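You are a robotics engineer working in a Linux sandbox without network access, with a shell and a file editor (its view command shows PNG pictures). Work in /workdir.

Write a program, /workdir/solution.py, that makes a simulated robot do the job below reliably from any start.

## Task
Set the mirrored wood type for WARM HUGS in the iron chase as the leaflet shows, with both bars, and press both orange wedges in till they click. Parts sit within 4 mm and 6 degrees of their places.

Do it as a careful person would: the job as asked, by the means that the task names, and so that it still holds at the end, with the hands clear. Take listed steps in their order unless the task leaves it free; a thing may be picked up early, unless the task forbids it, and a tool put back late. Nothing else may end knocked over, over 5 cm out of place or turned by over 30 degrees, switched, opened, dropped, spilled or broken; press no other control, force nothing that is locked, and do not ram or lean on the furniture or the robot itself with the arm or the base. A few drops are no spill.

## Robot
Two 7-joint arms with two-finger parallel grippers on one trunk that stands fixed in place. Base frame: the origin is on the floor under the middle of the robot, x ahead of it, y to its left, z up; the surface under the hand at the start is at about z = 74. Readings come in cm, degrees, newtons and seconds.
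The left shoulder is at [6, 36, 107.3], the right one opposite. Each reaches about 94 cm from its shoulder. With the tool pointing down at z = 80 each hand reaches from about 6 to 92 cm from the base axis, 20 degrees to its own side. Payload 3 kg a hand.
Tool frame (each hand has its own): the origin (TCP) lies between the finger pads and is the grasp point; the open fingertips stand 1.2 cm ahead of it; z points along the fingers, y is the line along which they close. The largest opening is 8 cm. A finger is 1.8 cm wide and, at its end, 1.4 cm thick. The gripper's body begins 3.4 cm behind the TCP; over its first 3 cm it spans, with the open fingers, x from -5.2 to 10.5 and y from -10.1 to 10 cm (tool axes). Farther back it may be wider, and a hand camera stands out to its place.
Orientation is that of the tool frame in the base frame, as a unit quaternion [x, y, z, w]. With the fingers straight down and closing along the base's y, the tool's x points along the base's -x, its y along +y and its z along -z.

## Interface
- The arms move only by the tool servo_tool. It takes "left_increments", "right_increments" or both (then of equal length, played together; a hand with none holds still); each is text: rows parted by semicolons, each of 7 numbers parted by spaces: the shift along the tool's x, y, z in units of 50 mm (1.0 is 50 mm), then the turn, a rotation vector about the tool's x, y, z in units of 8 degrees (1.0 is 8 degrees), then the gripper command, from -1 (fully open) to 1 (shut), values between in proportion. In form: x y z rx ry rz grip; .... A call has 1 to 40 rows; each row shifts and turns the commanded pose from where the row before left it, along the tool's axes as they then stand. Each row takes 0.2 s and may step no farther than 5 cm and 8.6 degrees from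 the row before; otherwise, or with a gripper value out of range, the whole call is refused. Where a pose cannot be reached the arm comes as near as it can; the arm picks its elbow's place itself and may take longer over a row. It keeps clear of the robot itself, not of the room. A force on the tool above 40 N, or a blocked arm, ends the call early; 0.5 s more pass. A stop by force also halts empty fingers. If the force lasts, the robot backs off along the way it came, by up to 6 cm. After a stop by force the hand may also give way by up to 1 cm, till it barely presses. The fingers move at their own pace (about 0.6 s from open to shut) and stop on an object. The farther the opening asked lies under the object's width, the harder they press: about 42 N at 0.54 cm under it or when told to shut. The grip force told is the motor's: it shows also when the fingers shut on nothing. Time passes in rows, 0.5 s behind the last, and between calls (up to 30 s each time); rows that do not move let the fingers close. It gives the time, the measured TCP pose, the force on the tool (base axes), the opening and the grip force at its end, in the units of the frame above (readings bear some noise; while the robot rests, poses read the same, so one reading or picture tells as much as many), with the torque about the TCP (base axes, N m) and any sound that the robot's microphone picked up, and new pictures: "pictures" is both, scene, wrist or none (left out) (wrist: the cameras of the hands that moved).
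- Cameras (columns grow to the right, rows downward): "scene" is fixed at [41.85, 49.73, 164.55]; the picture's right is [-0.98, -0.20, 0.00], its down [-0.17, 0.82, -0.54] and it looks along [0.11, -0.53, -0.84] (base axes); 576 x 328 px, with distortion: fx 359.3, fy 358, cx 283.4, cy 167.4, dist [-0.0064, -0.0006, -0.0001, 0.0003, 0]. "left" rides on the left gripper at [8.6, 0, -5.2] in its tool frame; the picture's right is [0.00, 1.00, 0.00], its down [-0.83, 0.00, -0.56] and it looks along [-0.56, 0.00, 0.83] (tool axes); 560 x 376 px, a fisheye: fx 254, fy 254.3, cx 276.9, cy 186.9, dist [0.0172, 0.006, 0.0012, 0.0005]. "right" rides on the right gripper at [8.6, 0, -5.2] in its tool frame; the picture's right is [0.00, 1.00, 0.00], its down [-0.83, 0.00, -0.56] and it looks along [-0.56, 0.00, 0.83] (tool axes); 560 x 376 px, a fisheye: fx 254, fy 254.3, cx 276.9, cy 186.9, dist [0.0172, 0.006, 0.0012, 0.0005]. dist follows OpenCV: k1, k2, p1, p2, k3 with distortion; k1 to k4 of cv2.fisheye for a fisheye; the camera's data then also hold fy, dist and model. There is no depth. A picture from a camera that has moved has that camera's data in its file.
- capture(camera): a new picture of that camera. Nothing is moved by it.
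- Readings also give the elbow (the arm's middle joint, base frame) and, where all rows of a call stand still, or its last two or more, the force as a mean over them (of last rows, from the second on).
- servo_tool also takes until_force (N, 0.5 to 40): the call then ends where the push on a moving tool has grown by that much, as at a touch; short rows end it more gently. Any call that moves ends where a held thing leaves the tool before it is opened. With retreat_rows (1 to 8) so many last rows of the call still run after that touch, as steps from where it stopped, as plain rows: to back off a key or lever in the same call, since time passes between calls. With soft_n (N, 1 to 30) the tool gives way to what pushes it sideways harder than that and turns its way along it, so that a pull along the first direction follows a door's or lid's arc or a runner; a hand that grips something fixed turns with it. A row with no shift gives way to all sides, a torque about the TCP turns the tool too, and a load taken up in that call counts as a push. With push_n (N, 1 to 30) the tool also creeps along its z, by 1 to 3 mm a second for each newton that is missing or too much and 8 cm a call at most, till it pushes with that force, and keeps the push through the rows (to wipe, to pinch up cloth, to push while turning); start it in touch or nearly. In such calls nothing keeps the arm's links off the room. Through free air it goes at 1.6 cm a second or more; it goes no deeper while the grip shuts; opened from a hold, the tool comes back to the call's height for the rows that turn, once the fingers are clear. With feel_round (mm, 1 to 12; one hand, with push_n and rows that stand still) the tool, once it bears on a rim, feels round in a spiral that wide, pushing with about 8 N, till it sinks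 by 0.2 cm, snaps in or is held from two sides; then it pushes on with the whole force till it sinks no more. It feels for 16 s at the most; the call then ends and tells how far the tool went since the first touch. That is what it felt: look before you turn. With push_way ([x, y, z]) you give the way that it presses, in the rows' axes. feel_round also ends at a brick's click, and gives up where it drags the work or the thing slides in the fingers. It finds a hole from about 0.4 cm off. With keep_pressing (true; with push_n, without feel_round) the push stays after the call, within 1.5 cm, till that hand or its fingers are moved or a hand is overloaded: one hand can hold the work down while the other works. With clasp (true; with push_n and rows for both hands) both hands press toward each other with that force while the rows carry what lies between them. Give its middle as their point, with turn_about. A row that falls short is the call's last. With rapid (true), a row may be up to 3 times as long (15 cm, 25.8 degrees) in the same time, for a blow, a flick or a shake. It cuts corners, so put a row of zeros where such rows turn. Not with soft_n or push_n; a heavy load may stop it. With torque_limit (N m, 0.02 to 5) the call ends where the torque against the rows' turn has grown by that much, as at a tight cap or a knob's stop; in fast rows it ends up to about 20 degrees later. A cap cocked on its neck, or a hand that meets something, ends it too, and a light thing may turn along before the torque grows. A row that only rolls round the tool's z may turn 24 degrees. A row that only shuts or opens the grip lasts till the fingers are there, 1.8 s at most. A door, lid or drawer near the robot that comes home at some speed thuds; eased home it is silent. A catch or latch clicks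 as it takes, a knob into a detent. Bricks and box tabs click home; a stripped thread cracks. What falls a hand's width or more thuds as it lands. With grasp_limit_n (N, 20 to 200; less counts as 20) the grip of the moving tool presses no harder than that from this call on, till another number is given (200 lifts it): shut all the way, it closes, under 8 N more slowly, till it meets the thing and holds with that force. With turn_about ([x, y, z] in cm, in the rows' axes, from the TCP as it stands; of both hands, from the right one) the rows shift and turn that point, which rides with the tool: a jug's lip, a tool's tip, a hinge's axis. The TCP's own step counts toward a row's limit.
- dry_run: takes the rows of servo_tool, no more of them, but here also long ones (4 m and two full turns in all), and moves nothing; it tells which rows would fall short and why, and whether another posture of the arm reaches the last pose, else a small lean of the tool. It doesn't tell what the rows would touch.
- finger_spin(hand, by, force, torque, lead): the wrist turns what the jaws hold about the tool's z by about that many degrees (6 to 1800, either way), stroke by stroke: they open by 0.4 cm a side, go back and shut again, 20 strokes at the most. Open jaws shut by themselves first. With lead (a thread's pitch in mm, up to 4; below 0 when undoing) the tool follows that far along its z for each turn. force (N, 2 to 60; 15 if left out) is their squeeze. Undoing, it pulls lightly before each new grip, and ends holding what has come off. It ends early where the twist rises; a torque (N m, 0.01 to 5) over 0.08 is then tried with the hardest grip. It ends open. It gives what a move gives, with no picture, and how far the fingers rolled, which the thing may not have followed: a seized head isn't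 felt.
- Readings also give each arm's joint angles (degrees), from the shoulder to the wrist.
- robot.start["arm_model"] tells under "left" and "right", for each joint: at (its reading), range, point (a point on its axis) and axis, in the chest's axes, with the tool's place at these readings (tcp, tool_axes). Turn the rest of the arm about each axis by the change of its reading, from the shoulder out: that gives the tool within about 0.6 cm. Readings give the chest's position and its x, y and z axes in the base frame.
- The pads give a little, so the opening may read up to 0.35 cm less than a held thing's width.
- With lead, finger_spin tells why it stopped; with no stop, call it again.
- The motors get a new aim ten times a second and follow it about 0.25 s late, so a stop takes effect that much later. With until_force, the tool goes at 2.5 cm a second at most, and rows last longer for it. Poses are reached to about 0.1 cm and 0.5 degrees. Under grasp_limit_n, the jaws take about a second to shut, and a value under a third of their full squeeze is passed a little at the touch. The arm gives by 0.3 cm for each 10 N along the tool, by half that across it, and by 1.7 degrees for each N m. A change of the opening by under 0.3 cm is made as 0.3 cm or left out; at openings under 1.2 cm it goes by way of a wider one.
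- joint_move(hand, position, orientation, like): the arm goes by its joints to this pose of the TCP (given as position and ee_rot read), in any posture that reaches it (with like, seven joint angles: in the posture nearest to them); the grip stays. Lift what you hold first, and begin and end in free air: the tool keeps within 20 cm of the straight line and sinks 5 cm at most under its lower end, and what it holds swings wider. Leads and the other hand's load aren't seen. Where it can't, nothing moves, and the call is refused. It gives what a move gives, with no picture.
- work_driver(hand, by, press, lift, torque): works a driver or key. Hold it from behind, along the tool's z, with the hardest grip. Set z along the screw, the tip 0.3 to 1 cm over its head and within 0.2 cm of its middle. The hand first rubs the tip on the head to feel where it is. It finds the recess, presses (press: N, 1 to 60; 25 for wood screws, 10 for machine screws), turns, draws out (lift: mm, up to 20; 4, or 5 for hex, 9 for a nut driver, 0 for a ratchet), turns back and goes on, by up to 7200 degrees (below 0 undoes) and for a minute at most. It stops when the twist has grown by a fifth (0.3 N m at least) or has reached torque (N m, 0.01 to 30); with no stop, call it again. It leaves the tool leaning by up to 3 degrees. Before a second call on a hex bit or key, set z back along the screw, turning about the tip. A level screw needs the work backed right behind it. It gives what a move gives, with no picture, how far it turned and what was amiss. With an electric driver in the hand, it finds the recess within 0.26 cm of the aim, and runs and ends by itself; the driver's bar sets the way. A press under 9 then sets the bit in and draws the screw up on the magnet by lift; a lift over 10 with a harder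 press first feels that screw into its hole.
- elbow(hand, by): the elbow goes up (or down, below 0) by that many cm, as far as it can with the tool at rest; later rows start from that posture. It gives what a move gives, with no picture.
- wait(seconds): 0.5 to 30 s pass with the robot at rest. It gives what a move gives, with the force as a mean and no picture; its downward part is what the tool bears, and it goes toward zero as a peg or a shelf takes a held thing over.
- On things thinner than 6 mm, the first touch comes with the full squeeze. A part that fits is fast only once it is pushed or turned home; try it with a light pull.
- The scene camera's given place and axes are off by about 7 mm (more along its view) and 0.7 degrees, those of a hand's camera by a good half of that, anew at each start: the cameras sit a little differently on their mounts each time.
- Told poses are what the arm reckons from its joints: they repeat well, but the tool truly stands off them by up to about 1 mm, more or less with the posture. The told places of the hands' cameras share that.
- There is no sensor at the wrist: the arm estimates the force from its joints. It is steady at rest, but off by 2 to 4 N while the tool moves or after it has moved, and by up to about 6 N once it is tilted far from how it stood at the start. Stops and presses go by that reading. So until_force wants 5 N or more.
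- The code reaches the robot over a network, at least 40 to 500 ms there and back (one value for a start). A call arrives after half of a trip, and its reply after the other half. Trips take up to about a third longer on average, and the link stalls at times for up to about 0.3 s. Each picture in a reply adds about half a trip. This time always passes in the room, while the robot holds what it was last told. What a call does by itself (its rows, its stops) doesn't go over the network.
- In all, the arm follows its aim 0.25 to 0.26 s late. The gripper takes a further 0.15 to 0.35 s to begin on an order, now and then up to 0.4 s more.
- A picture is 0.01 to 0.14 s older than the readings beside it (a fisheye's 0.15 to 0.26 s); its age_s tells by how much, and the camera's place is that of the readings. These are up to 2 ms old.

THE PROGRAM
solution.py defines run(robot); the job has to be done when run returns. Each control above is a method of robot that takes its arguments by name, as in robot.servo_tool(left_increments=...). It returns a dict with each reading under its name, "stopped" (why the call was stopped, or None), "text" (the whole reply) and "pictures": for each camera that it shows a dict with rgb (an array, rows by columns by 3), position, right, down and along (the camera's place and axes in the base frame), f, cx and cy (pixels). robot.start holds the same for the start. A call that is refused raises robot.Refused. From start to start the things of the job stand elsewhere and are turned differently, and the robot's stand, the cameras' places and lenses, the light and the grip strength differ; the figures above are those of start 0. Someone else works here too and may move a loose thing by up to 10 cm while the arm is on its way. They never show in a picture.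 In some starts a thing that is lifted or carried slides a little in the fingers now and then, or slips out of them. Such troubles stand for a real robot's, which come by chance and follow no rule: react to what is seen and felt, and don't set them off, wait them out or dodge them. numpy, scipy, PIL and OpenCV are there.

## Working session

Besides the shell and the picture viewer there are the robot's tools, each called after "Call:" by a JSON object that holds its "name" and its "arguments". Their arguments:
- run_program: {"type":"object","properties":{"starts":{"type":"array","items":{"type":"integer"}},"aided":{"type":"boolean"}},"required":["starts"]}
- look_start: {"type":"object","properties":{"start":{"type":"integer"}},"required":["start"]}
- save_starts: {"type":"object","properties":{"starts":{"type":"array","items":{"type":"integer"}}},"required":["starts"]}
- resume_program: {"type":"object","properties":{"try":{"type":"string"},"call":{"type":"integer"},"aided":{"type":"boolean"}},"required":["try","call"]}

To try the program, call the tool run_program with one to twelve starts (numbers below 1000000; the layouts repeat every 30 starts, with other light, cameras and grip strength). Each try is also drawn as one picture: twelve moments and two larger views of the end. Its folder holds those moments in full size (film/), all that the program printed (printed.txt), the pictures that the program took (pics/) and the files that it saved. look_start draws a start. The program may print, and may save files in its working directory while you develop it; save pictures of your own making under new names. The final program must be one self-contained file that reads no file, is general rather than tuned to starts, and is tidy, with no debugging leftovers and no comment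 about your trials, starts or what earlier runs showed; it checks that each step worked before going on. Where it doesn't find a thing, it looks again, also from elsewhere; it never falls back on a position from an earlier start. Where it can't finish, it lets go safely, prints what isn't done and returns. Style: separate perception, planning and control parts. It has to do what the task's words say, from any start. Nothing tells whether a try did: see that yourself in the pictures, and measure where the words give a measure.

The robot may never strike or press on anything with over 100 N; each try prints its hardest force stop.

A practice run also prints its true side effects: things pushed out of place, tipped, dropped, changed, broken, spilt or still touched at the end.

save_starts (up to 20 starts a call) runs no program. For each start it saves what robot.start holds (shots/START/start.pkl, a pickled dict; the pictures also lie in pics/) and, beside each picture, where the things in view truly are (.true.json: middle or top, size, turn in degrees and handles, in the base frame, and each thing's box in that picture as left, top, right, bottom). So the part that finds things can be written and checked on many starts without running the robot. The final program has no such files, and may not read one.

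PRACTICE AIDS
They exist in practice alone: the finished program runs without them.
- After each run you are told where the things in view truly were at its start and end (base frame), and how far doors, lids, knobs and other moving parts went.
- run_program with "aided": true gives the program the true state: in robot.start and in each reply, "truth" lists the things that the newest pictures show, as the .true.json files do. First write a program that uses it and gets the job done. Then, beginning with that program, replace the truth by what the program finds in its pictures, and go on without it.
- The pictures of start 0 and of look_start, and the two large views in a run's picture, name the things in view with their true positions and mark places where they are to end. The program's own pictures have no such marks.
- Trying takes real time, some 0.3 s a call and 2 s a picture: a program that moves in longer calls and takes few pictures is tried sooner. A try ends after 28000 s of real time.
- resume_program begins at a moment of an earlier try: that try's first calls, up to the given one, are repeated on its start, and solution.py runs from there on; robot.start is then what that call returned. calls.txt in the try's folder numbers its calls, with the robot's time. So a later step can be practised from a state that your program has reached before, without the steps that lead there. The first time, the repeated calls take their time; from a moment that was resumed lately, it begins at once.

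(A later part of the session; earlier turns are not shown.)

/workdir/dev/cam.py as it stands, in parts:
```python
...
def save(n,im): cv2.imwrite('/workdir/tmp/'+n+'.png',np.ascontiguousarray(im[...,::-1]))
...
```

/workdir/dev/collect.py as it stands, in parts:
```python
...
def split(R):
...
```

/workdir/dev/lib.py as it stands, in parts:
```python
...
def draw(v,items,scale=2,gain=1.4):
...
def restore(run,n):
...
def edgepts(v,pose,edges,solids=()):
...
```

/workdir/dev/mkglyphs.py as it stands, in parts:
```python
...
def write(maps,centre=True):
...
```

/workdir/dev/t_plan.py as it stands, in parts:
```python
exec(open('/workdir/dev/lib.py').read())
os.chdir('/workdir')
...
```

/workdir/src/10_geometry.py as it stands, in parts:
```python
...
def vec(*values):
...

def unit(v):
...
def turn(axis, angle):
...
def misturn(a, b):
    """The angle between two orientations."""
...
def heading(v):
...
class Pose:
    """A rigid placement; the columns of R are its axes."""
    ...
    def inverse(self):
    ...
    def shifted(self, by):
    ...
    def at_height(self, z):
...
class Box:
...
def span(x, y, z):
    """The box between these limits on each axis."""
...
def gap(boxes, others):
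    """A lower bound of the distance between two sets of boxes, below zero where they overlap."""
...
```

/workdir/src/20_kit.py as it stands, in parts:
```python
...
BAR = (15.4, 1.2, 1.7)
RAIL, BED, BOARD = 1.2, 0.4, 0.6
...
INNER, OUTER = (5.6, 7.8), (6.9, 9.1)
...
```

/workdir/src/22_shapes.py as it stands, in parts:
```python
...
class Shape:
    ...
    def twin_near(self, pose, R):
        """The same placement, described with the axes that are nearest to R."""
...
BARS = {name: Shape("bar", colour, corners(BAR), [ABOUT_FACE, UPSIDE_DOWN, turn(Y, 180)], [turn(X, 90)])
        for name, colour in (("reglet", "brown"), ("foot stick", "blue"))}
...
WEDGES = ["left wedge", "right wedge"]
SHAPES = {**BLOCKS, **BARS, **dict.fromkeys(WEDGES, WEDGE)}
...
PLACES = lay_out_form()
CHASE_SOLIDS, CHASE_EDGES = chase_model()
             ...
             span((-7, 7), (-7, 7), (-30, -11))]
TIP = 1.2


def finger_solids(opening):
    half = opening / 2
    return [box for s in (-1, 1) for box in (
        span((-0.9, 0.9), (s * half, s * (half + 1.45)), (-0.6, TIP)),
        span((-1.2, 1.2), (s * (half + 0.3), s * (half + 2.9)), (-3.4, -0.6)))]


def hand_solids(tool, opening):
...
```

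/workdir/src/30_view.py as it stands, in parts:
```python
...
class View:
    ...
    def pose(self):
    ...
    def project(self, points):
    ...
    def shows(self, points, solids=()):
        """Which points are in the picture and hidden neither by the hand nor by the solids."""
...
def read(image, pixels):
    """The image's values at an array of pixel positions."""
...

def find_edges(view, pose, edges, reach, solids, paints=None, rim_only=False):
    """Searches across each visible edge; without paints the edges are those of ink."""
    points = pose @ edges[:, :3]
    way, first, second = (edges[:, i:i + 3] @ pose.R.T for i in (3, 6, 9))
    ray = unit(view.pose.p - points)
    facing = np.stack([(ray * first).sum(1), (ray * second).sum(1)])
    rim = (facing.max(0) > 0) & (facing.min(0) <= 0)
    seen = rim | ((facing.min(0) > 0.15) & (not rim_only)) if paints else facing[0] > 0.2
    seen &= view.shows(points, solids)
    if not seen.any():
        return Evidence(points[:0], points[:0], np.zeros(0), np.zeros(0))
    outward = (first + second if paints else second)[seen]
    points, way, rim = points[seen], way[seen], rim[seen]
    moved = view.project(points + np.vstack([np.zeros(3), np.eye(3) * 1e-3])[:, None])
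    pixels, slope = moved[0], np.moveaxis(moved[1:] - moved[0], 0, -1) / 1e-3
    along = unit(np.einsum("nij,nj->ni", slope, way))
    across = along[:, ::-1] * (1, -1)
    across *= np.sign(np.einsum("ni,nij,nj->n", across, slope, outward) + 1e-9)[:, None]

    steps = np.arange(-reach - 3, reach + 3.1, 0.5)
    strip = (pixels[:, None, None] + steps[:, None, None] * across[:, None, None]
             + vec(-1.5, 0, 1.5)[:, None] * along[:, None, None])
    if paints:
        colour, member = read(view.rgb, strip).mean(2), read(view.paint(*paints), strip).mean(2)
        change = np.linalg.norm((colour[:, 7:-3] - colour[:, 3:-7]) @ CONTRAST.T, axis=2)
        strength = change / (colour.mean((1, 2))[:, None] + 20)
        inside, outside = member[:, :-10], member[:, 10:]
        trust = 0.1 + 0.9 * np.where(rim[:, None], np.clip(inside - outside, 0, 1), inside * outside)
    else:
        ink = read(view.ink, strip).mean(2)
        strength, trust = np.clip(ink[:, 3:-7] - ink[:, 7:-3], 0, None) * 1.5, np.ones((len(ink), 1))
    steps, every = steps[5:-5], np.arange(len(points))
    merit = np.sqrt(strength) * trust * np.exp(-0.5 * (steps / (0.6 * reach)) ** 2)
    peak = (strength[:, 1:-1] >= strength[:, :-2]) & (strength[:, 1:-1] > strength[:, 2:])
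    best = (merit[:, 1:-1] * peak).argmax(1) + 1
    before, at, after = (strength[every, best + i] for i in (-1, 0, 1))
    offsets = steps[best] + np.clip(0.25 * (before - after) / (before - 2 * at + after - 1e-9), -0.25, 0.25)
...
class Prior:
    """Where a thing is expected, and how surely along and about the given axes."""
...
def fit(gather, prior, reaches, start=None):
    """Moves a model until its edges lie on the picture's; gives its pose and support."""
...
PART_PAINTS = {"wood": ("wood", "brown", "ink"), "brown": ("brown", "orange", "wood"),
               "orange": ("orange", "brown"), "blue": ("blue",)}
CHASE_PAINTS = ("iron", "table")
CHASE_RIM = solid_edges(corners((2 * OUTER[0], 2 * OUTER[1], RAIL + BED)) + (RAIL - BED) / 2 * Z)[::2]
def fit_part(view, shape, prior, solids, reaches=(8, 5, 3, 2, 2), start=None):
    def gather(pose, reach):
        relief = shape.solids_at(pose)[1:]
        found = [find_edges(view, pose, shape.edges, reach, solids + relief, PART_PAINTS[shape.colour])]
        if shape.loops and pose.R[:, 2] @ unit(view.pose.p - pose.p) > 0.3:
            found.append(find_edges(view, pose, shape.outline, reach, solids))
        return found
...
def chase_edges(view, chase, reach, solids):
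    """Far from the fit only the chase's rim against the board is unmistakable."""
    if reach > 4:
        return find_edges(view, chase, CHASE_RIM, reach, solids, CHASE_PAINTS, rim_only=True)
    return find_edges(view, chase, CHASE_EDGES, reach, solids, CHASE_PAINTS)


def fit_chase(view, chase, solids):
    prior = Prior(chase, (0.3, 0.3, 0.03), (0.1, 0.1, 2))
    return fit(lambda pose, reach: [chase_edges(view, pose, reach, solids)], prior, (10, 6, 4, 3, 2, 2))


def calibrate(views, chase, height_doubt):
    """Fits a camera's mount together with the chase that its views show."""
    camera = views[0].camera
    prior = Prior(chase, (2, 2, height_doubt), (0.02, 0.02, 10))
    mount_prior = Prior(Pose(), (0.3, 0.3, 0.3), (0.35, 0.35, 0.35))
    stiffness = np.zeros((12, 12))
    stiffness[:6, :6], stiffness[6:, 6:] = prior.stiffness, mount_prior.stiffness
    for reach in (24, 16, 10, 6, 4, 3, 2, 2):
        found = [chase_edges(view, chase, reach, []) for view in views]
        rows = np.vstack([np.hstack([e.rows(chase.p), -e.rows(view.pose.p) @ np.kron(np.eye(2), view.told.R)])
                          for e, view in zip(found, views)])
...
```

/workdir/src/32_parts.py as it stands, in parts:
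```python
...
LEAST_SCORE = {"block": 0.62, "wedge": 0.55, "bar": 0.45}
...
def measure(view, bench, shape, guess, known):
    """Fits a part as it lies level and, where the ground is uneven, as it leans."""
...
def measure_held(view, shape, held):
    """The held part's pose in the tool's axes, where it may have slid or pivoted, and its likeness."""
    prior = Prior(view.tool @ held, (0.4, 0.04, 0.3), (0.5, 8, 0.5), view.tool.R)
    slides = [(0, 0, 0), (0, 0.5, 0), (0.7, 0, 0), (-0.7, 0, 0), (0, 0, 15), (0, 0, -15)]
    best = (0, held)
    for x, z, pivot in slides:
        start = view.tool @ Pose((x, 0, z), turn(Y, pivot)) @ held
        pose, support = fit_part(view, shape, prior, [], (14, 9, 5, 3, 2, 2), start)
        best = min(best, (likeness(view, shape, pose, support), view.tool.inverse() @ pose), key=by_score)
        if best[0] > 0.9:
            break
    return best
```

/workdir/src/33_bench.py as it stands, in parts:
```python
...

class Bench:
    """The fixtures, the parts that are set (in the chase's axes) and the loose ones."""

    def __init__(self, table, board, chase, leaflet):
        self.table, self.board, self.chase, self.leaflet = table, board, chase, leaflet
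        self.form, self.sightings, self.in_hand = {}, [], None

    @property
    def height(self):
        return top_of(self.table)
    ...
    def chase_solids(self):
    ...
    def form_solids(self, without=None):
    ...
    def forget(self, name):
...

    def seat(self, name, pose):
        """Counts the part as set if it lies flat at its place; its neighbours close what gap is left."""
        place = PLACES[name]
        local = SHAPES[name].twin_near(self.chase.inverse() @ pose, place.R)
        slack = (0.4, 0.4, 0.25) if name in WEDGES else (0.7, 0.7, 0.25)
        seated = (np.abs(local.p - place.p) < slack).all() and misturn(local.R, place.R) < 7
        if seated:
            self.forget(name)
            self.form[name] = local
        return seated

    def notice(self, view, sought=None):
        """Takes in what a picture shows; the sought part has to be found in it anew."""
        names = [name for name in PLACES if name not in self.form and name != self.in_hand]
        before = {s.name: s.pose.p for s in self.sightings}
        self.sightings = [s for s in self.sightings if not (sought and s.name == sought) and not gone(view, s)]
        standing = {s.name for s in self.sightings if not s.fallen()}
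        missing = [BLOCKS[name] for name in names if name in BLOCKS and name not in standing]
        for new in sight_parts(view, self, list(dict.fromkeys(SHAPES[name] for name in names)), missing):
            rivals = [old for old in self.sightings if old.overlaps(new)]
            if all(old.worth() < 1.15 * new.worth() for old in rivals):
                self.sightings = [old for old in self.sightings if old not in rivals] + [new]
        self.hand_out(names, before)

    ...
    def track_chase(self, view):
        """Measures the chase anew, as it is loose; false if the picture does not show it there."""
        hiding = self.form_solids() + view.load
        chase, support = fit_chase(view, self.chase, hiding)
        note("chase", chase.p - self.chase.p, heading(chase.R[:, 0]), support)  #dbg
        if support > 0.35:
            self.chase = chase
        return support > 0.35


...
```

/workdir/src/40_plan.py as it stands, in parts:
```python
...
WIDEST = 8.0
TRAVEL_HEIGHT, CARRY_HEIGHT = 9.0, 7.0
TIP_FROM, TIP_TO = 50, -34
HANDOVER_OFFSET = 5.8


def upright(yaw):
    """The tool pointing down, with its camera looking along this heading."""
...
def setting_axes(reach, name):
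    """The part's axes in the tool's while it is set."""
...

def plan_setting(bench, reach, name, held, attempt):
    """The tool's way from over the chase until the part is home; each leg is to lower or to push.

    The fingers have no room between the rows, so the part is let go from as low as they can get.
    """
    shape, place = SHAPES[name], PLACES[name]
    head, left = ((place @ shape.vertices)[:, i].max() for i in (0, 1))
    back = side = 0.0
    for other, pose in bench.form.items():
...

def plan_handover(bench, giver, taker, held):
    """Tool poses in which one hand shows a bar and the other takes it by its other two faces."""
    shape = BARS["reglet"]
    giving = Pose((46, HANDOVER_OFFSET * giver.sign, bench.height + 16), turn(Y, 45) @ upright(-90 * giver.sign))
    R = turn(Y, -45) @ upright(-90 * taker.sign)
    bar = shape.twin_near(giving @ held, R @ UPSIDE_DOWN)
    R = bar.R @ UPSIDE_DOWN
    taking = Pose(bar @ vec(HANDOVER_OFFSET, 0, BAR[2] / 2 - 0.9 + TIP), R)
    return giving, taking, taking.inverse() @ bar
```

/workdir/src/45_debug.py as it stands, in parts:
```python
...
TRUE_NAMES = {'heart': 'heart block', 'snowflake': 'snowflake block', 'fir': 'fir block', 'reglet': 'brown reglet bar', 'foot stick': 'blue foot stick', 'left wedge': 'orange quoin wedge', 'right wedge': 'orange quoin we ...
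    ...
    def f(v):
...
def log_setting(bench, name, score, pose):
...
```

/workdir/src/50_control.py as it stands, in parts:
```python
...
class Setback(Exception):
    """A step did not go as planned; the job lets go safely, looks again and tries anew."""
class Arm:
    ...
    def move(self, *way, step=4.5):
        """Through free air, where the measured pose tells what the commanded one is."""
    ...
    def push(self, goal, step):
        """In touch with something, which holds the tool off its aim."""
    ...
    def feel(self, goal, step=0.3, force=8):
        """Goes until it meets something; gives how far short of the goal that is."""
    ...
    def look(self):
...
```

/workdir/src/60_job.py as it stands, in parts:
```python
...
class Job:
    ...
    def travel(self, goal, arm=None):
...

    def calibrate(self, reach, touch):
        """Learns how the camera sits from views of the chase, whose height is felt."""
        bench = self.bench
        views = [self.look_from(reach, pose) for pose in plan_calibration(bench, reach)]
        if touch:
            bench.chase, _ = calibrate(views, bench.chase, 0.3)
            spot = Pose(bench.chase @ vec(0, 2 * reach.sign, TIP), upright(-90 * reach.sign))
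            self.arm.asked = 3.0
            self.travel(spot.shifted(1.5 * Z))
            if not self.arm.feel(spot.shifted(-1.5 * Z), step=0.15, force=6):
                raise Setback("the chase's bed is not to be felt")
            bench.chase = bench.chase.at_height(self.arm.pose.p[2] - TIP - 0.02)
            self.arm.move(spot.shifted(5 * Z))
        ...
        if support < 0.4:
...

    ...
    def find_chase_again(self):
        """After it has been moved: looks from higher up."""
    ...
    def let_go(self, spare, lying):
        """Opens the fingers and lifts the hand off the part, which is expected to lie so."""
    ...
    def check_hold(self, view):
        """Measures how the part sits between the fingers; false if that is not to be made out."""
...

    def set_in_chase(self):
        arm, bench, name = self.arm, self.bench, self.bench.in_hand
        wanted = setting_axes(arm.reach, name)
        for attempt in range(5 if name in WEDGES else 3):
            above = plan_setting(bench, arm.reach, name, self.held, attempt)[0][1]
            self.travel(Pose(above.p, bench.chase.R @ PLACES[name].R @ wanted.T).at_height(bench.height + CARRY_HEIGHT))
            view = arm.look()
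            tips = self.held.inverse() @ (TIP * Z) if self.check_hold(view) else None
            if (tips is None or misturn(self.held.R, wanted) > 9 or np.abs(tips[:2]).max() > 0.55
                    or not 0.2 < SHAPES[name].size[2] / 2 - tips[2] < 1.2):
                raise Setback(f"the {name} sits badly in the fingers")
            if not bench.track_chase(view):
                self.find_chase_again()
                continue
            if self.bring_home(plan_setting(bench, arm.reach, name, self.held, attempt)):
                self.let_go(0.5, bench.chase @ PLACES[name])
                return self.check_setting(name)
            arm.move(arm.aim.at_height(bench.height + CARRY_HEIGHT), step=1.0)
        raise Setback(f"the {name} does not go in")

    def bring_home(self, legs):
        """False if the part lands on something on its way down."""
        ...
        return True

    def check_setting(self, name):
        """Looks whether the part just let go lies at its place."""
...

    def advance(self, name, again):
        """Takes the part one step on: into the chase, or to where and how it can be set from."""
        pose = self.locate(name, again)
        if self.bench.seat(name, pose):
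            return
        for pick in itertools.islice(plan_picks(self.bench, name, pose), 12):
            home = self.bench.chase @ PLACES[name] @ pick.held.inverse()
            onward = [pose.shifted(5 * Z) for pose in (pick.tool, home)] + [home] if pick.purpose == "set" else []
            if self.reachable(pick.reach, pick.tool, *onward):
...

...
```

```bash
cd /workdir && cat > dev/t_x.py <<'E'
exec(open('/workdir/dev/lib.py').read())
tiles=[]
for run,n,c in (('012_start3',48,(65.25,3.03,75.02)),('012_start3',30,(65.27,2.93,75.02)),('012_start9',31,(60.37,7.9,75.0)),('012_start3',44,(65.27,2.92,75.02))):
    v,B=restore(run,n); C=Pose(c); sg=1 if v.pose.p[1]>c[1] else -1
    P=edgepts(v,C,CHASE_EDGES[::3]); Q=edgepts(v,C,CHASE_RIM[::2])
    im=draw(v,[(P,(0,255,0)),(Q,(255,255,0))],5,2.2)
    q=(v.project(C@vec(-1.5,sg*8.6,1.2))*5).astype(int); print(q)
    tiles.append(im[q[1]-200:q[1]+200,max(0,q[0]-750):][:, :1500])
save('x',np.vstack(tiles))
E
python dev/t_x.py
```

```text
[1857  899]
[886 930]
[792 629]
[801   4]
```

View /workdir/tmp/x.png

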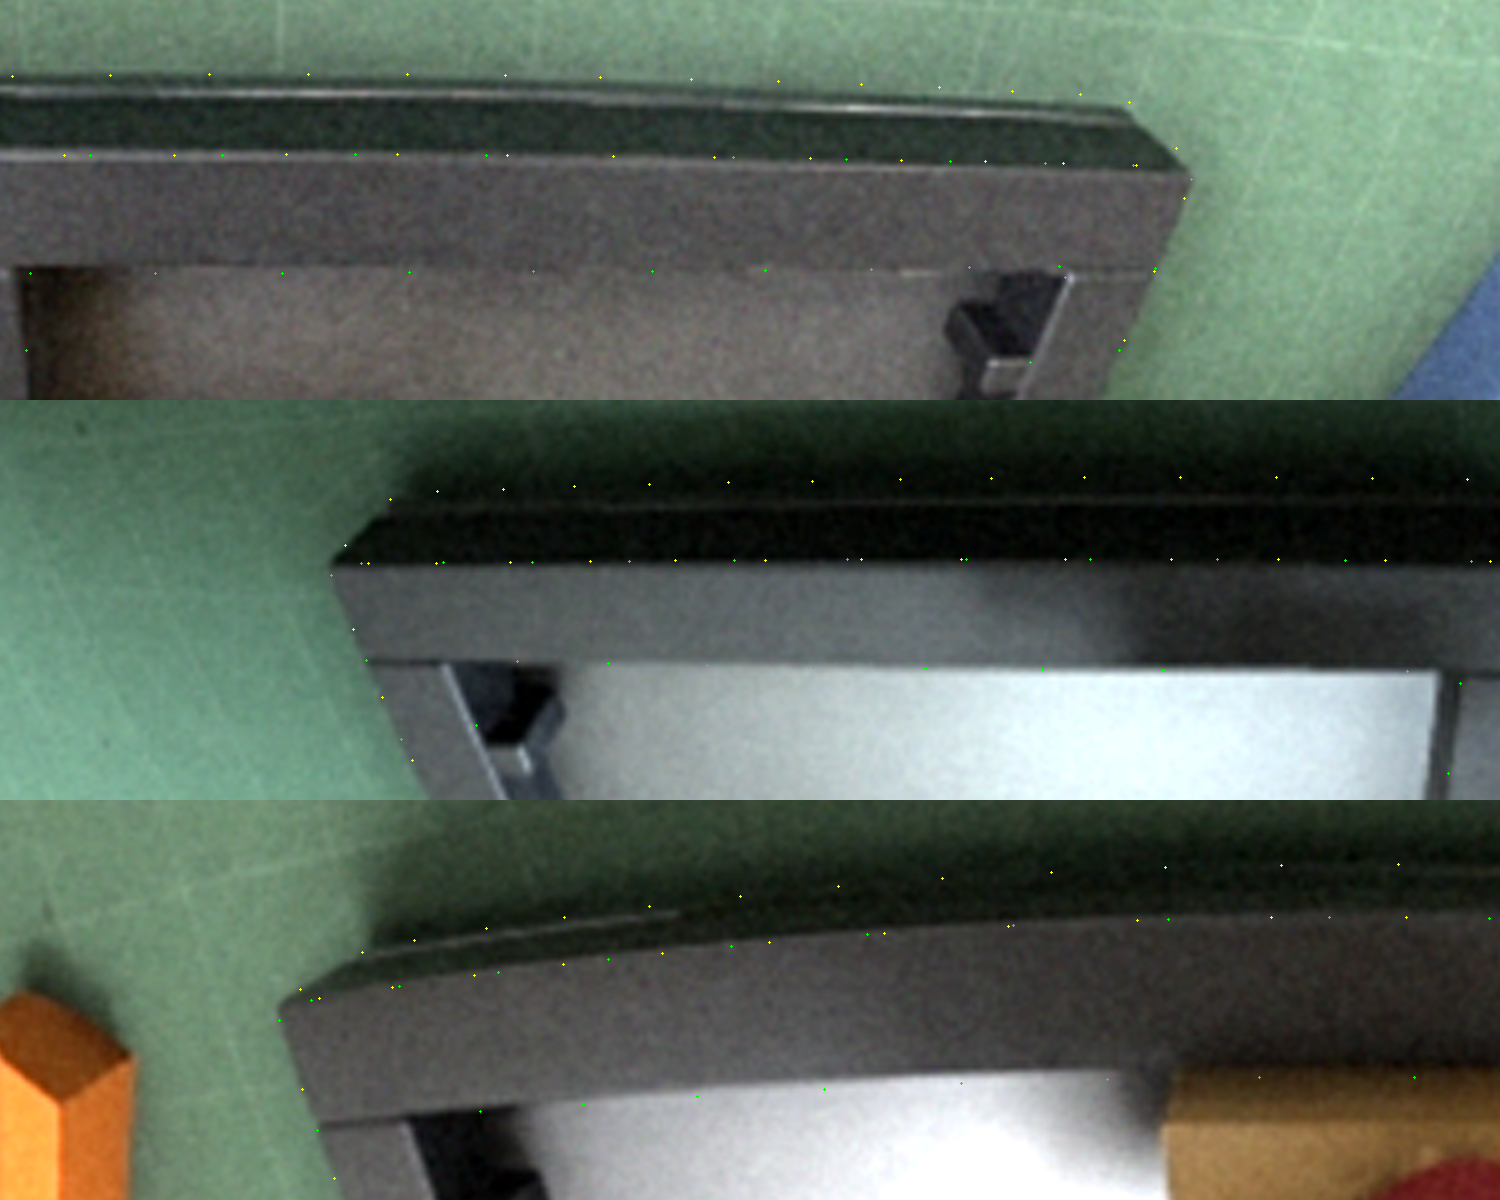

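```bash
cd /workdir && python - <<'E'
p='src/30_view.py'; t=open(p).read()
t=t.replace('''def find_edges(view, pose, edges, reach, solids, paints=None, rim_only=False):
    """Searches across each visible edge; without paints the edges are those of ink."""
''','''def find_edges(view, pose, edges, reach, solids, kind, paints=None):
    """Searches across the visible edges of a "solid", of its "rim" only, or round a "face".

    Without paints the face is one of ink.
    """
''')
t=t.replace('''    seen = rim | ((facing.min(0) > 0.15) & (not rim_only)) if paints else facing[0] > 0.2
    seen &= view.shows(points, solids)
''','''    seen = {"solid": rim | (facing.min(0) > 0.15), "rim": rim, "face": facing[0] > 0.2}[kind] & view.shows(points, solids)
''')
t=t.replace("outward = (first + second if paints else second)[seen]",'outward = (second if kind == "face" else first + second)[seen]')
t=t.replace('''        trust = 0.1 + 0.9 * np.where(rim[:, None], np.clip(inside - outside, 0, 1), inside * outside)
''','''        bounded = np.where(rim[:, None], np.clip(inside - outside, 0, 1), inside * outside)
        trust = 0.1 + 0.9 * (inside if kind == "face" else bounded)
''')
t=t.replace("reach, solids + relief, PART_PAINTS[shape.colour])",'reach, solids + relief, "solid", PART_PAINTS[shape.colour])')
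t=t.replace("find_edges(view, pose, shape.outline, reach, solids)",'find_edges(view, pose, shape.outline, reach, solids, "face")')
t=t.replace("CHASE_RIM, reach, solids, CHASE_PAINTS, rim_only=True)",'CHASE_RIM, reach, solids, "rim", CHASE_PAINTS)')
t=t.replace("CHASE_EDGES, reach, solids, CHASE_PAINTS)",'CHASE_EDGES, reach, solids, "face", CHASE_PAINTS)')
open(p,'w').write(t)
E
cat > dev/t_chase.py <<'E'
exec(open('/workdir/dev/lib.py').read())
for run,true in (('012_start3',(65.3,3.0)),('012_start9',(60.3,8.0))):
    L=open(f'runs/{run}/log.txt').read().split('\n'); ns=[]; n=0
    for l in L:
        if ' view ' in l: n=int(l.split()[2])
        if ' chase ' in l: ns.append(n)
    c0=None
    for n in ns:
        v,B=restore(run,n); c0=c0 or B.chase; hid=B.form_solids()
        if B.in_hand:
            t=[t for t in v.truth if t['name']==TRUE_NAMES[B.in_hand]][0]; hid+=[Box(Pose(t['centre'],turn(Z,t['yaw'])),t['size'])]
        out=''
        for d,reaches in (((0,0),(4,3,2,2)),((0,0),(10,6,4,3,2,2)),((0,.3),(4,3,2,2)),((0,-.3),(4,3,2,2)),((0,.3),(8,6,4,3,2,2)),((0,-.3),(8,6,4,3,2,2))):
            prior=Prior(c0,(0.3,0.3,0.03),(0.1,0.1,2))
            g=(lambda pose,reach:[find_edges(v,pose,CHASE_EDGES,reach,hid,'face',CHASE_PAINTS)]) if reaches[0]==8 else (lambda pose,reach:[chase_edges(v,pose,reach,hid)])
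            c,s=fit(g,prior,reaches,c0.shifted(vec(*d,0)))
            out+=' | %5.2f %5.2f %5.2f s%.2f'%(*(c.p[:2]-true),heading(c.R[:,0]),s)
        print(n,out)
E
python dev/t_chase.py
```

```text
30  | -0.06 -0.11 -0.10 s0.91 | -0.06 -0.11 -0.10 s0.91 | -0.07 -0.06 -0.14 s0.88 | -0.06 -0.11 -0.10 s0.91 | -0.06 -0.11 -0.10 s0.91 | -0.06 -0.11 -0.10 s0.91
31  | -0.02 -0.11 -0.10 s0.90 | -0.02 -0.11 -0.10 s0.90 | -0.02 -0.10 -0.09 s0.90 | -0.02 -0.11 -0.10 s0.90 | -0.02 -0.11 -0.10 s0.90 | -0.02 -0.11 -0.10 s0.90
35  | -0.02 -0.07 -0.13 s0.90 | -0.02 -0.07 -0.13 s0.90 | -0.02  0.23 -0.06 s0.58 | -0.02 -0.07 -0.13 s0.90 | -0.02 -0.07 -0.13 s0.90 | -0.02 -0.07 -0.13 s0.90
36  | -0.01 -0.07 -0.09 s0.88 | -0.01 -0.08 -0.08 s0.88 | -0.01 -0.07 -0.07 s0.89 | -0.01 -0.07 -0.09 s0.88 | -0.01 -0.07 -0.09 s0.88 | -0.01 -0.07 -0.09 s0.88
38  | -0.06  0.03  0.07 s0.82 | -0.06  0.02  0.07 s0.82 | -0.07  0.25  0.10 s0.71 | -0.07 -0.27  0.08 s0.58 | -0.07  0.24  0.07 s0.71 | -0.06  0.02  0.06 s0.82
39  | -0.06 -0.02 -0.22 s0.82 | -0.06 -0.02 -0.23 s0.82 | -0.06  0.22 -0.18 s0.71 | -0.06 -0.27 -0.18 s0.57 | -0.06  0.21 -0.16 s0.70 | -0.06 -0.02 -0.23 s0.82
43  | -0.02 -0.03 -0.01 s0.92 | -0.02 -0.04 -0.02 s0.92 | -0.02 -0.03 -0.01 s0.92 | -0.02 -0.15 -0.03 s0.89 | -0.02 -0.03 -0.01 s0.92 | -0.02 -0.15 -0.03 s0.89
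44  | -0.02 -0.05  0.00 s0.89 | -0.02 -0.05 -0.01 s0.90 | -0.02 -0.11  0.01 s0.91 | -0.02 -0.12  0.01 s0.90 | -0.02 -0.12  0.00 s0.91 | -0.02 -0.11  0.00 s0.91
48  |  0.00  0.02 -0.74 s0.82 |  0.00  0.02 -0.75 s0.82 | -0.00  0.17 -0.78 s0.71 |  0.01 -0.09 -0.89 s0.57 |  0.00  0.02 -0.75 s0.82 |  0.00  0.02 -0.75 s0.82
49  | -0.03  0.06 -0.33 s0.80 | -0.03  0.06 -0.33 s0.80 | -0.03  0.21 -0.33 s0.70 | -0.03  0.06 -0.33 s0.80 | -0.03  0.06 -0.33 s0.80 | -0.03  0.06 -0.33 s0.80
51  | -0.02 -0.04 -0.00 s0.87 | -0.02 -0.04 -0.01 s0.88 | -0.01  0.30  0.04 s0.65 | -0.01 -0.32  0.04 s0.75 | -0.01  0.18  0.04 s0.67 | -0.02 -0.04 -0.01 s0.87
52  |  0.01 -0.05 -0.02 s0.86 |  0.01 -0.05 -0.02 s0.86 |  0.01 -0.03 -0.03 s0.86 |  0.01 -0.05 -0.02 s0.86 |  0.01 -0.05 -0.02 s0.87 |  0.01 -0.05 -0.02 s0.87
28  |  0.04 -0.09  0.09 s0.84 |  0.04 -0.09  0.08 s0.84 |  0.05 -0.09  0.10 s0.84 |  0.05 -0.40  0.12 s0.62 |  0.04 -0.09  0.09 s0.84 |  0.04 -0.09  0.09 s0.84
29  |  0.09 -0.12  0.15 s0.87 |  0.09 -0.12  0.15 s0.87 |  0.09 -0.13  0.15 s0.87 |  0.09 -0.13  0.15 s0.87 |  0.09 -0.12  0.15 s0.87 |  0.09 -0.12  0.15 s0.87
31  |  0.06 -0.06  0.04 s0.77 |  0.06 -0.46  0.02 s0.52 |  0.07  0.19  0.14 s0.50 |  0.06 -0.43  0.06 s0.53 |  0.06 -0.06  0.04 s0.77 |  0.06 -0.32  0.03 s0.57
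32  |  0.08 -0.11  0.17 s0.84 |  0.08 -0.21  0.20 s0.69 |  0.08 -0.11  0.17 s0.85 |  0.08 -0.18  0.19 s0.73 |  0.08 -0.11  0.17 s0.84 |  0.08 -0.11  0.17 s0.84
34  |  0.07 -0.06  0.10 s0.85 |  0.07 -0.06  0.10 s0.84 |  0.07  0.14  0.09 s0.59 |  0.07 -0.41  0.06 s0.64 |  0.07 -0.06  0.10 s0.84 |  0.07 -0.38  0.07 s0.65
35  |  0.06 -0.05  0.14 s0.88 |  0.06 -0.05  0.14 s0.88 |  0.06 -0.05  0.14 s0.88 |  0.07 -0.18  0.16 s0.71 |  0.06 -0.05  0.14 s0.88 |  0.07 -0.17  0.15 s0.71
37  |  0.04 -0.10  0.08 s0.88 |  0.04 -0.09  0.08 s0.88 |  0.04 -0.09  0.08 s0.88 |  0.04 -0.38  0.08 s0.78 |  0.04 -0.10  0.08 s0.88 |  0.04 -0.22  0.02 s0.88
38  |  0.05 -0.10  0.10 s0.88 |  0.05 -0.10  0.10 s0.88 |  0.05 -0.10  0.10 s0.88 |  0.05 -0.18  0.14 s0.88 |  0.05 -0.16  0.13 s0.86 |  0.05 -0.16  0.14 s0.86
40  |  0.07 -0.12  0.05 s0.90 |  0.07 -0.12  0.05 s0.90 |  0.07 -0.12  0.05 s0.90 |  0.07 -0.12  0.05 s0.90 |  0.07 -0.12  0.05 s0.90 |  0.07 -0.12  0.05 s0.90
41  |  0.09 -0.08  0.09 s0.82 |  0.09 -0.08  0.09 s0.82 |  0.09 -0.08  0.09 s0.82 |  0.09 -0.08  0.09 s0.82 |  0.09 -0.08  0.09 s0.82 |  0.09 -0.08  0.09 s0.82
43  |  0.10 -0.07  0.10 s0.93 |  0.10 -0.07  0.10 s0.93 |  0.10  0.13  0.09 s0.72 |  0.10 -0.35  0.09 s0.77 |  0.10 -0.07  0.10 s0.93 |  0.10 -0.35  0.09 s0.77
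44  |  0.07 -0.03  0.12 s0.90 |  0.07 -0.03  0.12 s0.90 |  0.07 -0.03  0.12 s0.90 |  0.07 -0.08  0.10 s0.88 |  0.07 -0.03  0.12 s0.90 |  0.07 -0.03  0.12 s0.90
```

```bash
cd /workdir && python - <<'E'
p='src/30_view.py'; t=open(p).read()
old=t[t.index("def fit_chase("):t.index("def calibrate(")]
new='''def fit_chase(view, chase, solids):
    """The best of the fits from where the chase was and from round about; a shadow can mislead one."""
    prior = Prior(chase, (0.5, 0.5, 0.03), (0.1, 0.1, 3))

    def fitted(shift, reaches):
        return fit(lambda pose, reach: [chase_edges(view, pose, reach, solids)], prior, reaches, chase.shifted(shift))

    fine = (4, 3, 2, 2)
    stayed = fitted(0, fine)
    shifts = [way * step for way in (X, Y) for step in (-0.5, -0.25, 0.25, 0.5)]
    moved = max([fitted(0, (16, 10, 6, *fine))] + [fitted(shift, fine) for shift in shifts], key=lambda f: f[1])
    return moved if moved[1] > stayed[1] + 0.04 else stayed


'''
t=t.replace(old,new); open(p,'w').write(t)

p='src/33_bench.py'; t=open(p).read()
t=t.replace('''        if support > 0.35:
            self.chase = chase
        return support > 0.35
''','''        if support > CHASE_SUPPORT:
            self.chase = chase
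        return support > CHASE_SUPPORT
''')
t=t.replace('''class Bench:
''','''CHASE_SUPPORT = 0.55


class Bench:
''')
old=t[t.index("    def seat(self"):t.index("    def notice(")]
new='''    def offset(self, name, pose):
        """A pose in the chase's axes, its distance from the part's place along them, and its misturn."""
        local = SHAPES[name].twin_near(self.chase.inverse() @ pose, PLACES[name].R)
        return local, np.abs(local.p - PLACES[name].p), misturn(local.R, PLACES[name].R)

    def seat(self, name, pose):
        """Counts the part as set if it lies flat at its place; its neighbours close what gap is left."""
        local, distance, angle = self.offset(name, pose)
        slack, play = {"block": (0.7, 7), "bar": (0.35, 2.5), "wedge": (0.4, 7)}[SHAPES[name].kind]
        seated = (distance < (slack, slack, 0.25)).all() and angle < play
        if seated:
            self.forget(name)
            self.form[name] = local
        return seated

    def needs_sliding(self, name, pose):
        """Whether it is a bar that stands across the chase, near its place."""
        _, distance, angle = self.offset(name, pose)
        return name in BARS and (distance < (4, 2, 1)).all() and angle < 12

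'''
t=t.replace(old,new); open(p,'w').write(t)

p='src/32_parts.py'; t=open(p).read()
t=t.replace('''    prior = Prior(view.tool @ held, (0.4, 0.04, 0.3), (0.5, 8, 0.5), view.tool.R)
''','''    sink = 0.02 if shape.kind == "bar" else 0.3
    prior = Prior(view.tool @ held, (0.4, 0.04, sink), (0.5, 8, 0.5), view.tool.R)
''')
open(p,'w').write(t)

p='src/22_shapes.py'; t=open(p).read()
t=t.replace("TIP = 1.2\n","TIP, FINGER_WIDTH, FINGER_THICKNESS = 1.2, 1.8, 1.4\n")
t=t.replace("span((-0.9, 0.9), (s * half, s * (half + 1.45)), (-0.6, TIP)),","span((-FINGER_WIDTH / 2, FINGER_WIDTH / 2), (s * half, s * (half + FINGER_THICKNESS + 0.05)), (-0.6, TIP)),")
open(p,'w').write(t)

p='src/40_plan.py'; t=open(p).read()
old=t[t.index("def plan_setting("):t.index("def plan_handover(")]
new='''def sits_well(reach, name, held):
    """Whether the part is still square in the fingers, and neither too deep nor about to fall."""
    shape, tips = SHAPES[name], held.inverse() @ (TIP * Z)
    return (misturn(held.R, setting_axes(reach, name)) < 9 and 0.2 < shape.size[2] / 2 - tips[2] < 1.2
            and np.abs(tips[:2]).max() < (2 if shape.kind == "bar" else 0.55))


def crowding(bench, name):
    """How far the parts that are set reach into this one's place, from the head and from the left."""
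    shape, place = SHAPES[name], PLACES[name]
    head, left = ((place @ shape.vertices)[:, i].max() for i in (0, 1))
    back = side = 0.0
    for other, pose in bench.form.items():
        near, far = (f(pose @ SHAPES[other].vertices, axis=0) for f in (np.min, np.max))
        if PLACES[other].p[0] > place.p[0] + 0.5 and near[1] < left + 1 and far[1] > left - shape.size[0] - 1:
            back = max(back, head - near[0])
        elif abs(PLACES[other].p[0] - place.p[0]) < 0.5 and PLACES[other].p[1] > place.p[1]:
            side = max(side, left - near[1])
    return back, side


def plan_setting(bench, reach, name, held, attempt):
    """The tool's way from over the chase to where it lets go; each leg is to lower or to push.

    The fingers have no room between the rows, so the part is let go from as low as they can get.
    A block is pushed into its corner before that.  A bar is left with one end on the rail.
    """
    shape, place = SHAPES[name], PLACES[name]
    back, side = crowding(bench, name)
    opening, obstacles = float(np.abs(held.R[1]) @ shape.size) + 0.5, bench.chase_solids() + bench.form_solids()

    def tool(x, y, z):
        return bench.chase @ place.shifted((x, y, z)) @ held.inverse()

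    def lowest(*spots, floor=0.12):
        return next((z for z in np.arange(floor, 2.5, 0.05)
                     if all(gap(hand_solids(tool(x, y, z), opening), obstacles) > 0.17 for x, y in spots)), 2.5)

    if shape.kind == "wedge":
        spot = (-0.1, (0, 0.13, -0.13, 0.25, -0.25)[attempt])
        return [("lower", tool(*spot, 2.2)), ("lower", tool(*spot, lowest(spot)))]
    if shape.kind == "bar":
        spot = (-back - 0.35 - 0.1 * attempt, OVERHANG * reach.sign)
        return [("lower", tool(*spot, 3.0)), ("lower", tool(*spot, lowest(spot, floor=RAIL + 0.05)))]
    back, side = back + 0.25 + 0.1 * attempt, side + 0.25 + 0.1 * attempt
    drop = lowest((-back, -side), (0.1, 0.1))
    legs = [("lower", tool(-back, -side, 2.8))]
    if place.p[1] - shape.size[0] / 2 - side > 0.15 - INNER[1]:
        return legs + [("lower", tool(-back, -side, drop)), ("push", tool(0.1, 0.1, drop))]
    over, home = max(drop, RAIL + 0.3), 0.13 + 0.07 * attempt
    return legs + [("lower", tool(-back, -side, over)), ("push", tool(-back, home, over)),
                   ("lower", tool(-back, home - 0.03, drop)), ("push", tool(0.1, 0.08, drop))]


def plan_strokes(bench, reach, name, pose):
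    """Where the shut fingers start and stop to slide a bar off the rail and then up to its row."""
    local, home = bench.chase.inverse() @ pose, PLACES[name].p[0]
    strokes = []
    for x, y, _ in local @ (np.outer((1, -1), X) * BAR[0] / 2):
        if abs(y) > INNER[1] - 0.35:
            strokes.append([(min(x, home) - 0.9, np.sign(y) * (reached + FINGER_WIDTH / 2), BAR[2] + 0.2)
                            for reached in (max(abs(y), INNER[1]) + 0.7, INNER[1] - 0.35)])
    start, stop = (x - BAR[1] / 2 - FINGER_THICKNESS for x in (min(local.p[0], home) - 0.6, home + 0.08))
    height = 0.3 if start - FINGER_THICKNESS > 1 - INNER[0] else RAIL + 0.17
    strokes.append([(start, 0, height), (stop, 0, height)])
    return [[bench.chase @ Pose(tips + TIP * Z, upright(-90 * reach.sign)) for tips in np.array(stroke)]
            for stroke in strokes]


'''
t=t.replace(old,new)
t=t.replace("HANDOVER_OFFSET = 5.8\n","HANDOVER_OFFSET, OVERHANG = 5.8, 0.6\n")
open(p,'w').write(t)

p='src/60_job.py'; t=open(p).read()
old=t[t.index("    def set_in_chase("):t.index("    def bring_home(")]
new='''    def set_in_chase(self):
        arm, bench, name = self.arm, self.bench, self.bench.in_hand
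        for attempt in range(5 if name in WEDGES else 3):
            above = plan_setting(bench, arm.reach, name, self.held, attempt)[0][1]
            square = bench.chase.R @ PLACES[name].R @ setting_axes(arm.reach, name).T
            self.travel(Pose(above.p, square).at_height(bench.height + CARRY_HEIGHT))
            view = arm.look()
            if not self.check_hold(view) or not sits_well(arm.reach, name, self.held):
                raise Setback(f"the {name} sits badly in the fingers")
            if not bench.track_chase(view):
                self.find_chase_again()
            elif self.bring_home(plan_setting(bench, arm.reach, name, self.held, attempt)):
                pose = arm.pose @ self.held
                self.let_go(0.5, pose)
                return self.slide_home(name, pose) if name in BARS else self.check_setting(name)
            else:
                arm.move(arm.aim.at_height(bench.height + CARRY_HEIGHT), step=1.0)
        raise Setback(f"the {name} does not go in")

'''
t=t.replace(old,new)
old=t[t.index("    def check_setting("):t.index("    def advance(")]
new='''    def slide_home(self, name, pose):
        arm, clear = self.arm, self.bench.chase.p[2] + 5
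        arm.asked = 0.0
        for start, stop in plan_strokes(self.bench, arm.reach, name, pose):
            arm.move(start.at_height(arm.aim.p[2]), start.at_height(clear - 0.5), step=3.0)
            if arm.feel(start, step=0.4) > 0.25:
                raise Setback(f"the fingers met something beside the {name}")
            arm.push(stop, step=0.1)
            away = stop.shifted(0.5 * unit(start.p - stop.p))
            arm.move(away, away.at_height(clear), step=0.5)
        self.check_setting(name)

    def check_setting(self, name):
        """Looks whether the part just let go lies at its place."""
        arm, bench, shape = self.arm, self.bench, SHAPES[name]
        place = bench.chase @ PLACES[name]
        arm.asked = WIDEST
        arm.move(Pose(place.p + 9 * Z + X, upright(0)) if name in BARS else arm.aim.at_height(place.p[2] + 6.5))
        view = arm.look()
        bench.track_chase(view)
        score, pose = measure(view, bench, shape, bench.chase @ PLACES[name], bench.form_solids())
        log_setting(bench, name, score, pose)  #dbg
        if score > LEAST_SCORE[shape.kind] + 0.1:
            bench.seat(name, pose)

'''
t=t.replace(old,new)
t=t.replace('''        if self.bench.seat(name, pose):
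            return
        for pick''','''        if self.bench.seat(name, pose):
            return None
        if self.bench.needs_sliding(name, pose):
            return self.slide_home(name, pose)
        for pick''')
open(p,'w').write(t)
E
python dev/build.py
```

```text
2007 lines
```

Call:
{"name": "run_program", "arguments": {"starts": [3,9,0,4], "aided": true}}

```text
start 3: the program ran to its end; ended at 845 s after 544 calls; force stops 0; side effects: none; picture: runs/013_start3/film.png
truly, at the start (base frame, cm): letter w block middle [72.5, -15.6, 75.8], turned 43.0 degrees; letter a block middle [82.0, 32.8, 75.2], turned 140.0 degrees; letter r block middle [47.8, -22.3, 75.8], turned 110.0 degrees; letter m block middle [54.6, 37.8, 75.8], turned 73.0 degrees; heart block middle [68.3, 36.6, 75.8], turned -71.0 degrees; brown reglet bar middle [50.5, 25.9, 75.4], turned -131.0 degrees; fir block middle [64.9, -31.7, 75.8], turned -175.0 degrees; letter h block middle [78.2, 38.6, 75.8], turned 103.0 degrees; letter u block middle [76.7, 15.7, 75.8], turned -91.0 degrees; letter g block middle [71.5, 20.3, 75.8], turned 109.0 degrees; letter s block middle [76.7, -22.0, 75.8], turned 174.0 degrees; snowflake block middle [44.9, 16.0, 75.8], turned -121.0 degrees; blue foot stick middle [47.7, -6.4, 75.4], turned -107.0 degrees; orange quoin wedge middle [59.8, 37.1, 75.3], turned -131.0 degrees; orange quoin wedge middle [64.9, -23.7, 75.3], turned -124.0 degrees; iron chase middle [65.3, 3.0, 75.4], turned -90.0 degrees
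truly, at the end (base frame, cm): letter w block middle [69.2, -2.6, 76.2], turned -90.0 degrees; letter a block middle [69.2, 0.9, 76.2], turned -90.0 degrees; letter r block middle [69.2, 3.7, 76.2], turned -90.0 degrees; letter m block middle [69.2, 6.8, 76.2], turned -90.0 degrees; heart block middle [69.2, 9.7, 76.2], turned -90.0 degrees; brown reglet bar middle [66.8, 3.0, 75.8], turned 90.0 degrees; fir block middle [64.4, -3.7, 76.2], turned -90.0 degrees; letter h block middle [64.4, -1.2, 76.2], turned 90.0 degrees; letter u block middle [64.4, 1.5, 76.2], turned -90.0 degrees; letter g block middle [64.4, 4.1, 76.2], turned -90.0 degrees; letter s block middle [64.4, 6.5, 76.2], turned -90.0 degrees; snowflake block middle [64.4, 9.2, 76.2], turned -90.0 degrees; blue foot stick middle [62.0, 2.9, 75.8], turned -90.0 degrees; orange quoin wedge middle [60.5, 7.2, 76.0], turned 90.0 degrees; orange quoin wedge middle [60.6, -1.2, 76.0], turned 91.0 degrees
W: stopped in row 3 (right hand): the held thing left the tool; the commanded pose is now the measured one
W: stopped in row 1 (right hand): the held thing left the tool; the commanded pose is now the measured one
The form is set and locked.

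start 9: the program ran to its end; ended at 873 s after 550 calls; force stops 0; side effects: none; picture: runs/013_start9/film.png
truly, at the start (base frame, cm): letter w block middle [71.2, 3.1, 75.8], turned -142.0 degrees; letter a block middle [71.0, 17.0, 75.8], turned -27.0 degrees; letter r block middle [48.2, -6.8, 75.8], turned -128.0 degrees; letter m block middle [38.8, 21.5, 75.8], turned -158.0 degrees; heart block middle [71.8, 25.2, 75.8], turned -60.0 degrees; brown reglet bar middle [46.6, 41.8, 75.4], turned 29.0 degrees; fir block middle [42.1, 5.7, 75.8], turned -171.0 degrees; letter h block middle [39.5, 12.8, 75.8], turned 72.0 degrees; letter u block middle [61.2, -19.0, 75.8], turned 154.0 degrees; letter g block middle [65.9, 27.9, 75.8], turned 7.0 degrees; letter s block middle [68.6, -23.6, 75.8], turned 93.0 degrees; snowflake block middle [58.2, 36.4, 75.8], turned -128.0 degrees; blue foot stick middle [50.0, -18.7, 75.4], turned -27.0 degrees; orange quoin wedge middle [46.9, 15.5, 75.3], turned 53.0 degrees; orange quoin wedge middle [50.6, -1.4, 75.3], turned -84.0 degrees; letterpress leaflet middle [88.2, -1.2, 87.3], turned -89.0 degrees
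truly, at the end (base frame, cm): letter w block middle [64.2, 2.4, 76.2], turned -90.0 degrees; letter a block middle [64.2, 5.9, 76.2], turned -90.0 degrees; letter r block middle [64.1, 8.7, 76.2], turned -90.0 degrees; letter m block middle [64.1, 11.8, 76.2], turned -90.0 degrees; heart block middle [64.1, 14.7, 76.2], turned -90.0 degrees; brown reglet bar middle [61.7, 8.1, 75.8], turned -90.0 degrees; fir block middle [59.4, 1.4, 76.2], turned -90.0 degrees; letter h block middle [59.4, 3.9, 76.2], turned 90.0 degrees; letter u block middle [59.3, 6.6, 76.2], turned -90.0 degrees; letter g block middle [59.3, 9.2, 76.2], turned -90.0 degrees; letter s block middle [59.3, 11.6, 76.2], turned -90.0 degrees; snowflake block middle [59.3, 14.2, 76.2], turned 90.0 degrees; blue foot stick middle [56.9, 8.0, 75.8], turned -90.0 degrees; orange quoin wedge middle [55.5, 12.2, 76.0], turned -90.0 degrees; orange quoin wedge middle [55.5, 3.8, 76.0], turned 90.0 degrees
fir: the fingers missed the fir
The form is set and locked.

start 0: the program ran to its end; ended at 488 s after 669 calls; force stops 0; side effects: none; picture: runs/013_start0/film.png
truly, at the start (base frame, cm): letter w block middle [66.3, -24.0, 75.8], turned -86.0 degrees; letter a block middle [60.9, 17.8, 75.8], turned 177.0 degrees; letter r block middle [40.1, -25.6, 75.8], turned -43.0 degrees; letter m block middle [43.2, 0.2, 75.8], turned 117.0 degrees; heart block middle [71.1, 19.5, 75.8], turned 174.0 degrees; brown reglet bar middle [39.2, 12.5, 75.4], turned 105.0 degrees; fir block middle [53.4, -29.4, 75.8], turned -111.0 degrees; letter h block middle [52.0, 11.1, 75.8], turned 145.0 degrees; letter u block middle [70.3, -13.7, 75.8], turned 5.0 degrees; letter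 g block middle [74.6, 28.6, 75.5], turned 21.0 degrees; letter s block middle [78.8, -29.4, 75.2], turned -173.0 degrees; snowflake block middle [48.7, -14.6, 75.8], turned 88.0 degrees; blue foot stick middle [65.4, -36.4, 75.4], turned 173.0 degrees; orange quoin wedge middle [45.6, 27.5, 75.3], turned -119.0 degrees; orange quoin wedge middle [40.8, -5.5, 75.3], turned -151.0 degrees; green project board middle [55.8, -2.0, 74.3], turned -90.0 degrees
truly, at the end (base frame, cm): letter w block middle [66.3, -24.0, 75.8], turned -86.0 degrees; letter a block middle [60.9, 17.8, 75.8], turned 177.0 degrees; letter r block middle [40.1, -25.6, 75.8], turned -43.0 degrees; letter m block middle [47.7, -2.0, 75.8], turned 120.0 degrees; heart block middle [64.1, 4.7, 76.2], turned -90.0 degrees; brown reglet bar middle [39.2, 12.5, 75.4], turned 105.0 degrees; fir block middle [53.4, -29.4, 75.8], turned -111.0 degrees; letter h block middle [52.0, 11.1, 75.8], turned 145.0 degrees; letter u block middle [70.3, -13.7, 75.8], turned 5.0 degrees; letter g block middle [74.6, 28.6, 75.5], turned 20.0 degrees; letter s block middle [78.8, -29.4, 75.2], turned -173.0 degrees; snowflake block middle [48.7, -14.6, 75.8], turned 88.0 degrees; blue foot stick middle [65.4, -36.4, 75.4], turned 173.0 degrees; orange quoin wedge middle [45.6, 27.5, 75.3], turned -119.0 degrees; orange quoin wedge middle [40.8, -5.5, 75.3], turned -151.0 degrees
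Stopped: the M could not be set
Not done: the M is not set; the R is not set; the A is not set; the W is not set; the reglet is not set; the snowflake is not set; the S is not set; the G is not set; the U is not set; the H is not set; the fir is not set; the foot stick is not set; the left wedge is not set; the right wedge is not set; the wedges have not both clicked

start 4: the program ran to its end; ended at 965 s after 520 calls; force stops 0; side effects: none; picture: runs/013_start4/film.png
truly, at the start (base frame, cm): letter w block middle [74.6, -29.0, 75.6], turned 139.0 degrees; letter a block middle [76.2, 31.5, 75.2], turned 100.0 degrees; letter r block middle [60.1, -20.5, 75.8], turned 88.0 degrees; letter m block middle [49.5, 35.3, 75.8], turned 26.0 degrees; heart block middle [71.9, 14.9, 75.8], turned -22.0 degrees; brown reglet bar middle [43.4, 14.9, 75.4], turned -170.0 degrees; fir block middle [51.3, -27.2, 75.8], turned 146.0 degrees; letter h block middle [64.3, 39.6, 75.7], turned -17.0 degrees; letter u block middle [70.0, -12.5, 75.8], turned -174.0 degrees; letter g block middle [64.5, 28.6, 75.8], turned 114.0 degrees; letter s block middle [62.1, -27.2, 75.8], turned -37.0 degrees; snowflake block middle [42.0, 24.5, 75.8], turned 147.0 degrees; blue foot stick middle [41.4, -19.1, 75.4], turned -101.0 degrees; orange quoin wedge middle [45.6, 10.5, 75.3], turned -165.0 degrees; orange quoin wedge middle [56.4, -29.3, 75.3], turned -25.0 degrees; iron chase middle [60.3, 3.0, 75.4], turned -90.0 degrees
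truly, at the end (base frame, cm): letter w block middle [64.2, -2.5, 76.2], turned -90.0 degrees; letter a block middle [64.2, 1.0, 76.2], turned -90.0 degrees; letter r block middle [64.2, 3.8, 76.2], turned -90.0 degrees; letter m block middle [64.2, 6.9, 76.2], turned -90.0 degrees; heart block middle [64.2, 9.8, 76.2], turned -90.0 degrees; brown reglet bar middle [61.8, 3.1, 75.8], turned 90.0 degrees; fir block middle [59.4, -3.6, 76.2], turned -90.0 degrees; letter h block middle [59.4, -1.1, 76.2], turned -90.0 degrees; letter u block middle [59.4, 1.6, 76.2], turned -90.0 degrees; letter g block middle [59.4, 4.2, 76.2], turned -90.0 degrees; letter s block middle [59.4, 6.6, 76.2], turned -90.0 degrees; snowflake block middle [59.4, 9.3, 76.2], turned 90.0 degrees; blue foot stick middle [57.0, 3.0, 75.8], turned -90.0 degrees; orange quoin wedge middle [55.5, 7.3, 76.0], turned 90.0 degrees; orange quoin wedge middle [55.5, -1.1, 76.0], turned 91.0 degrees
The form is set and locked.
```

View /workdir/runs/013_start3/film.png

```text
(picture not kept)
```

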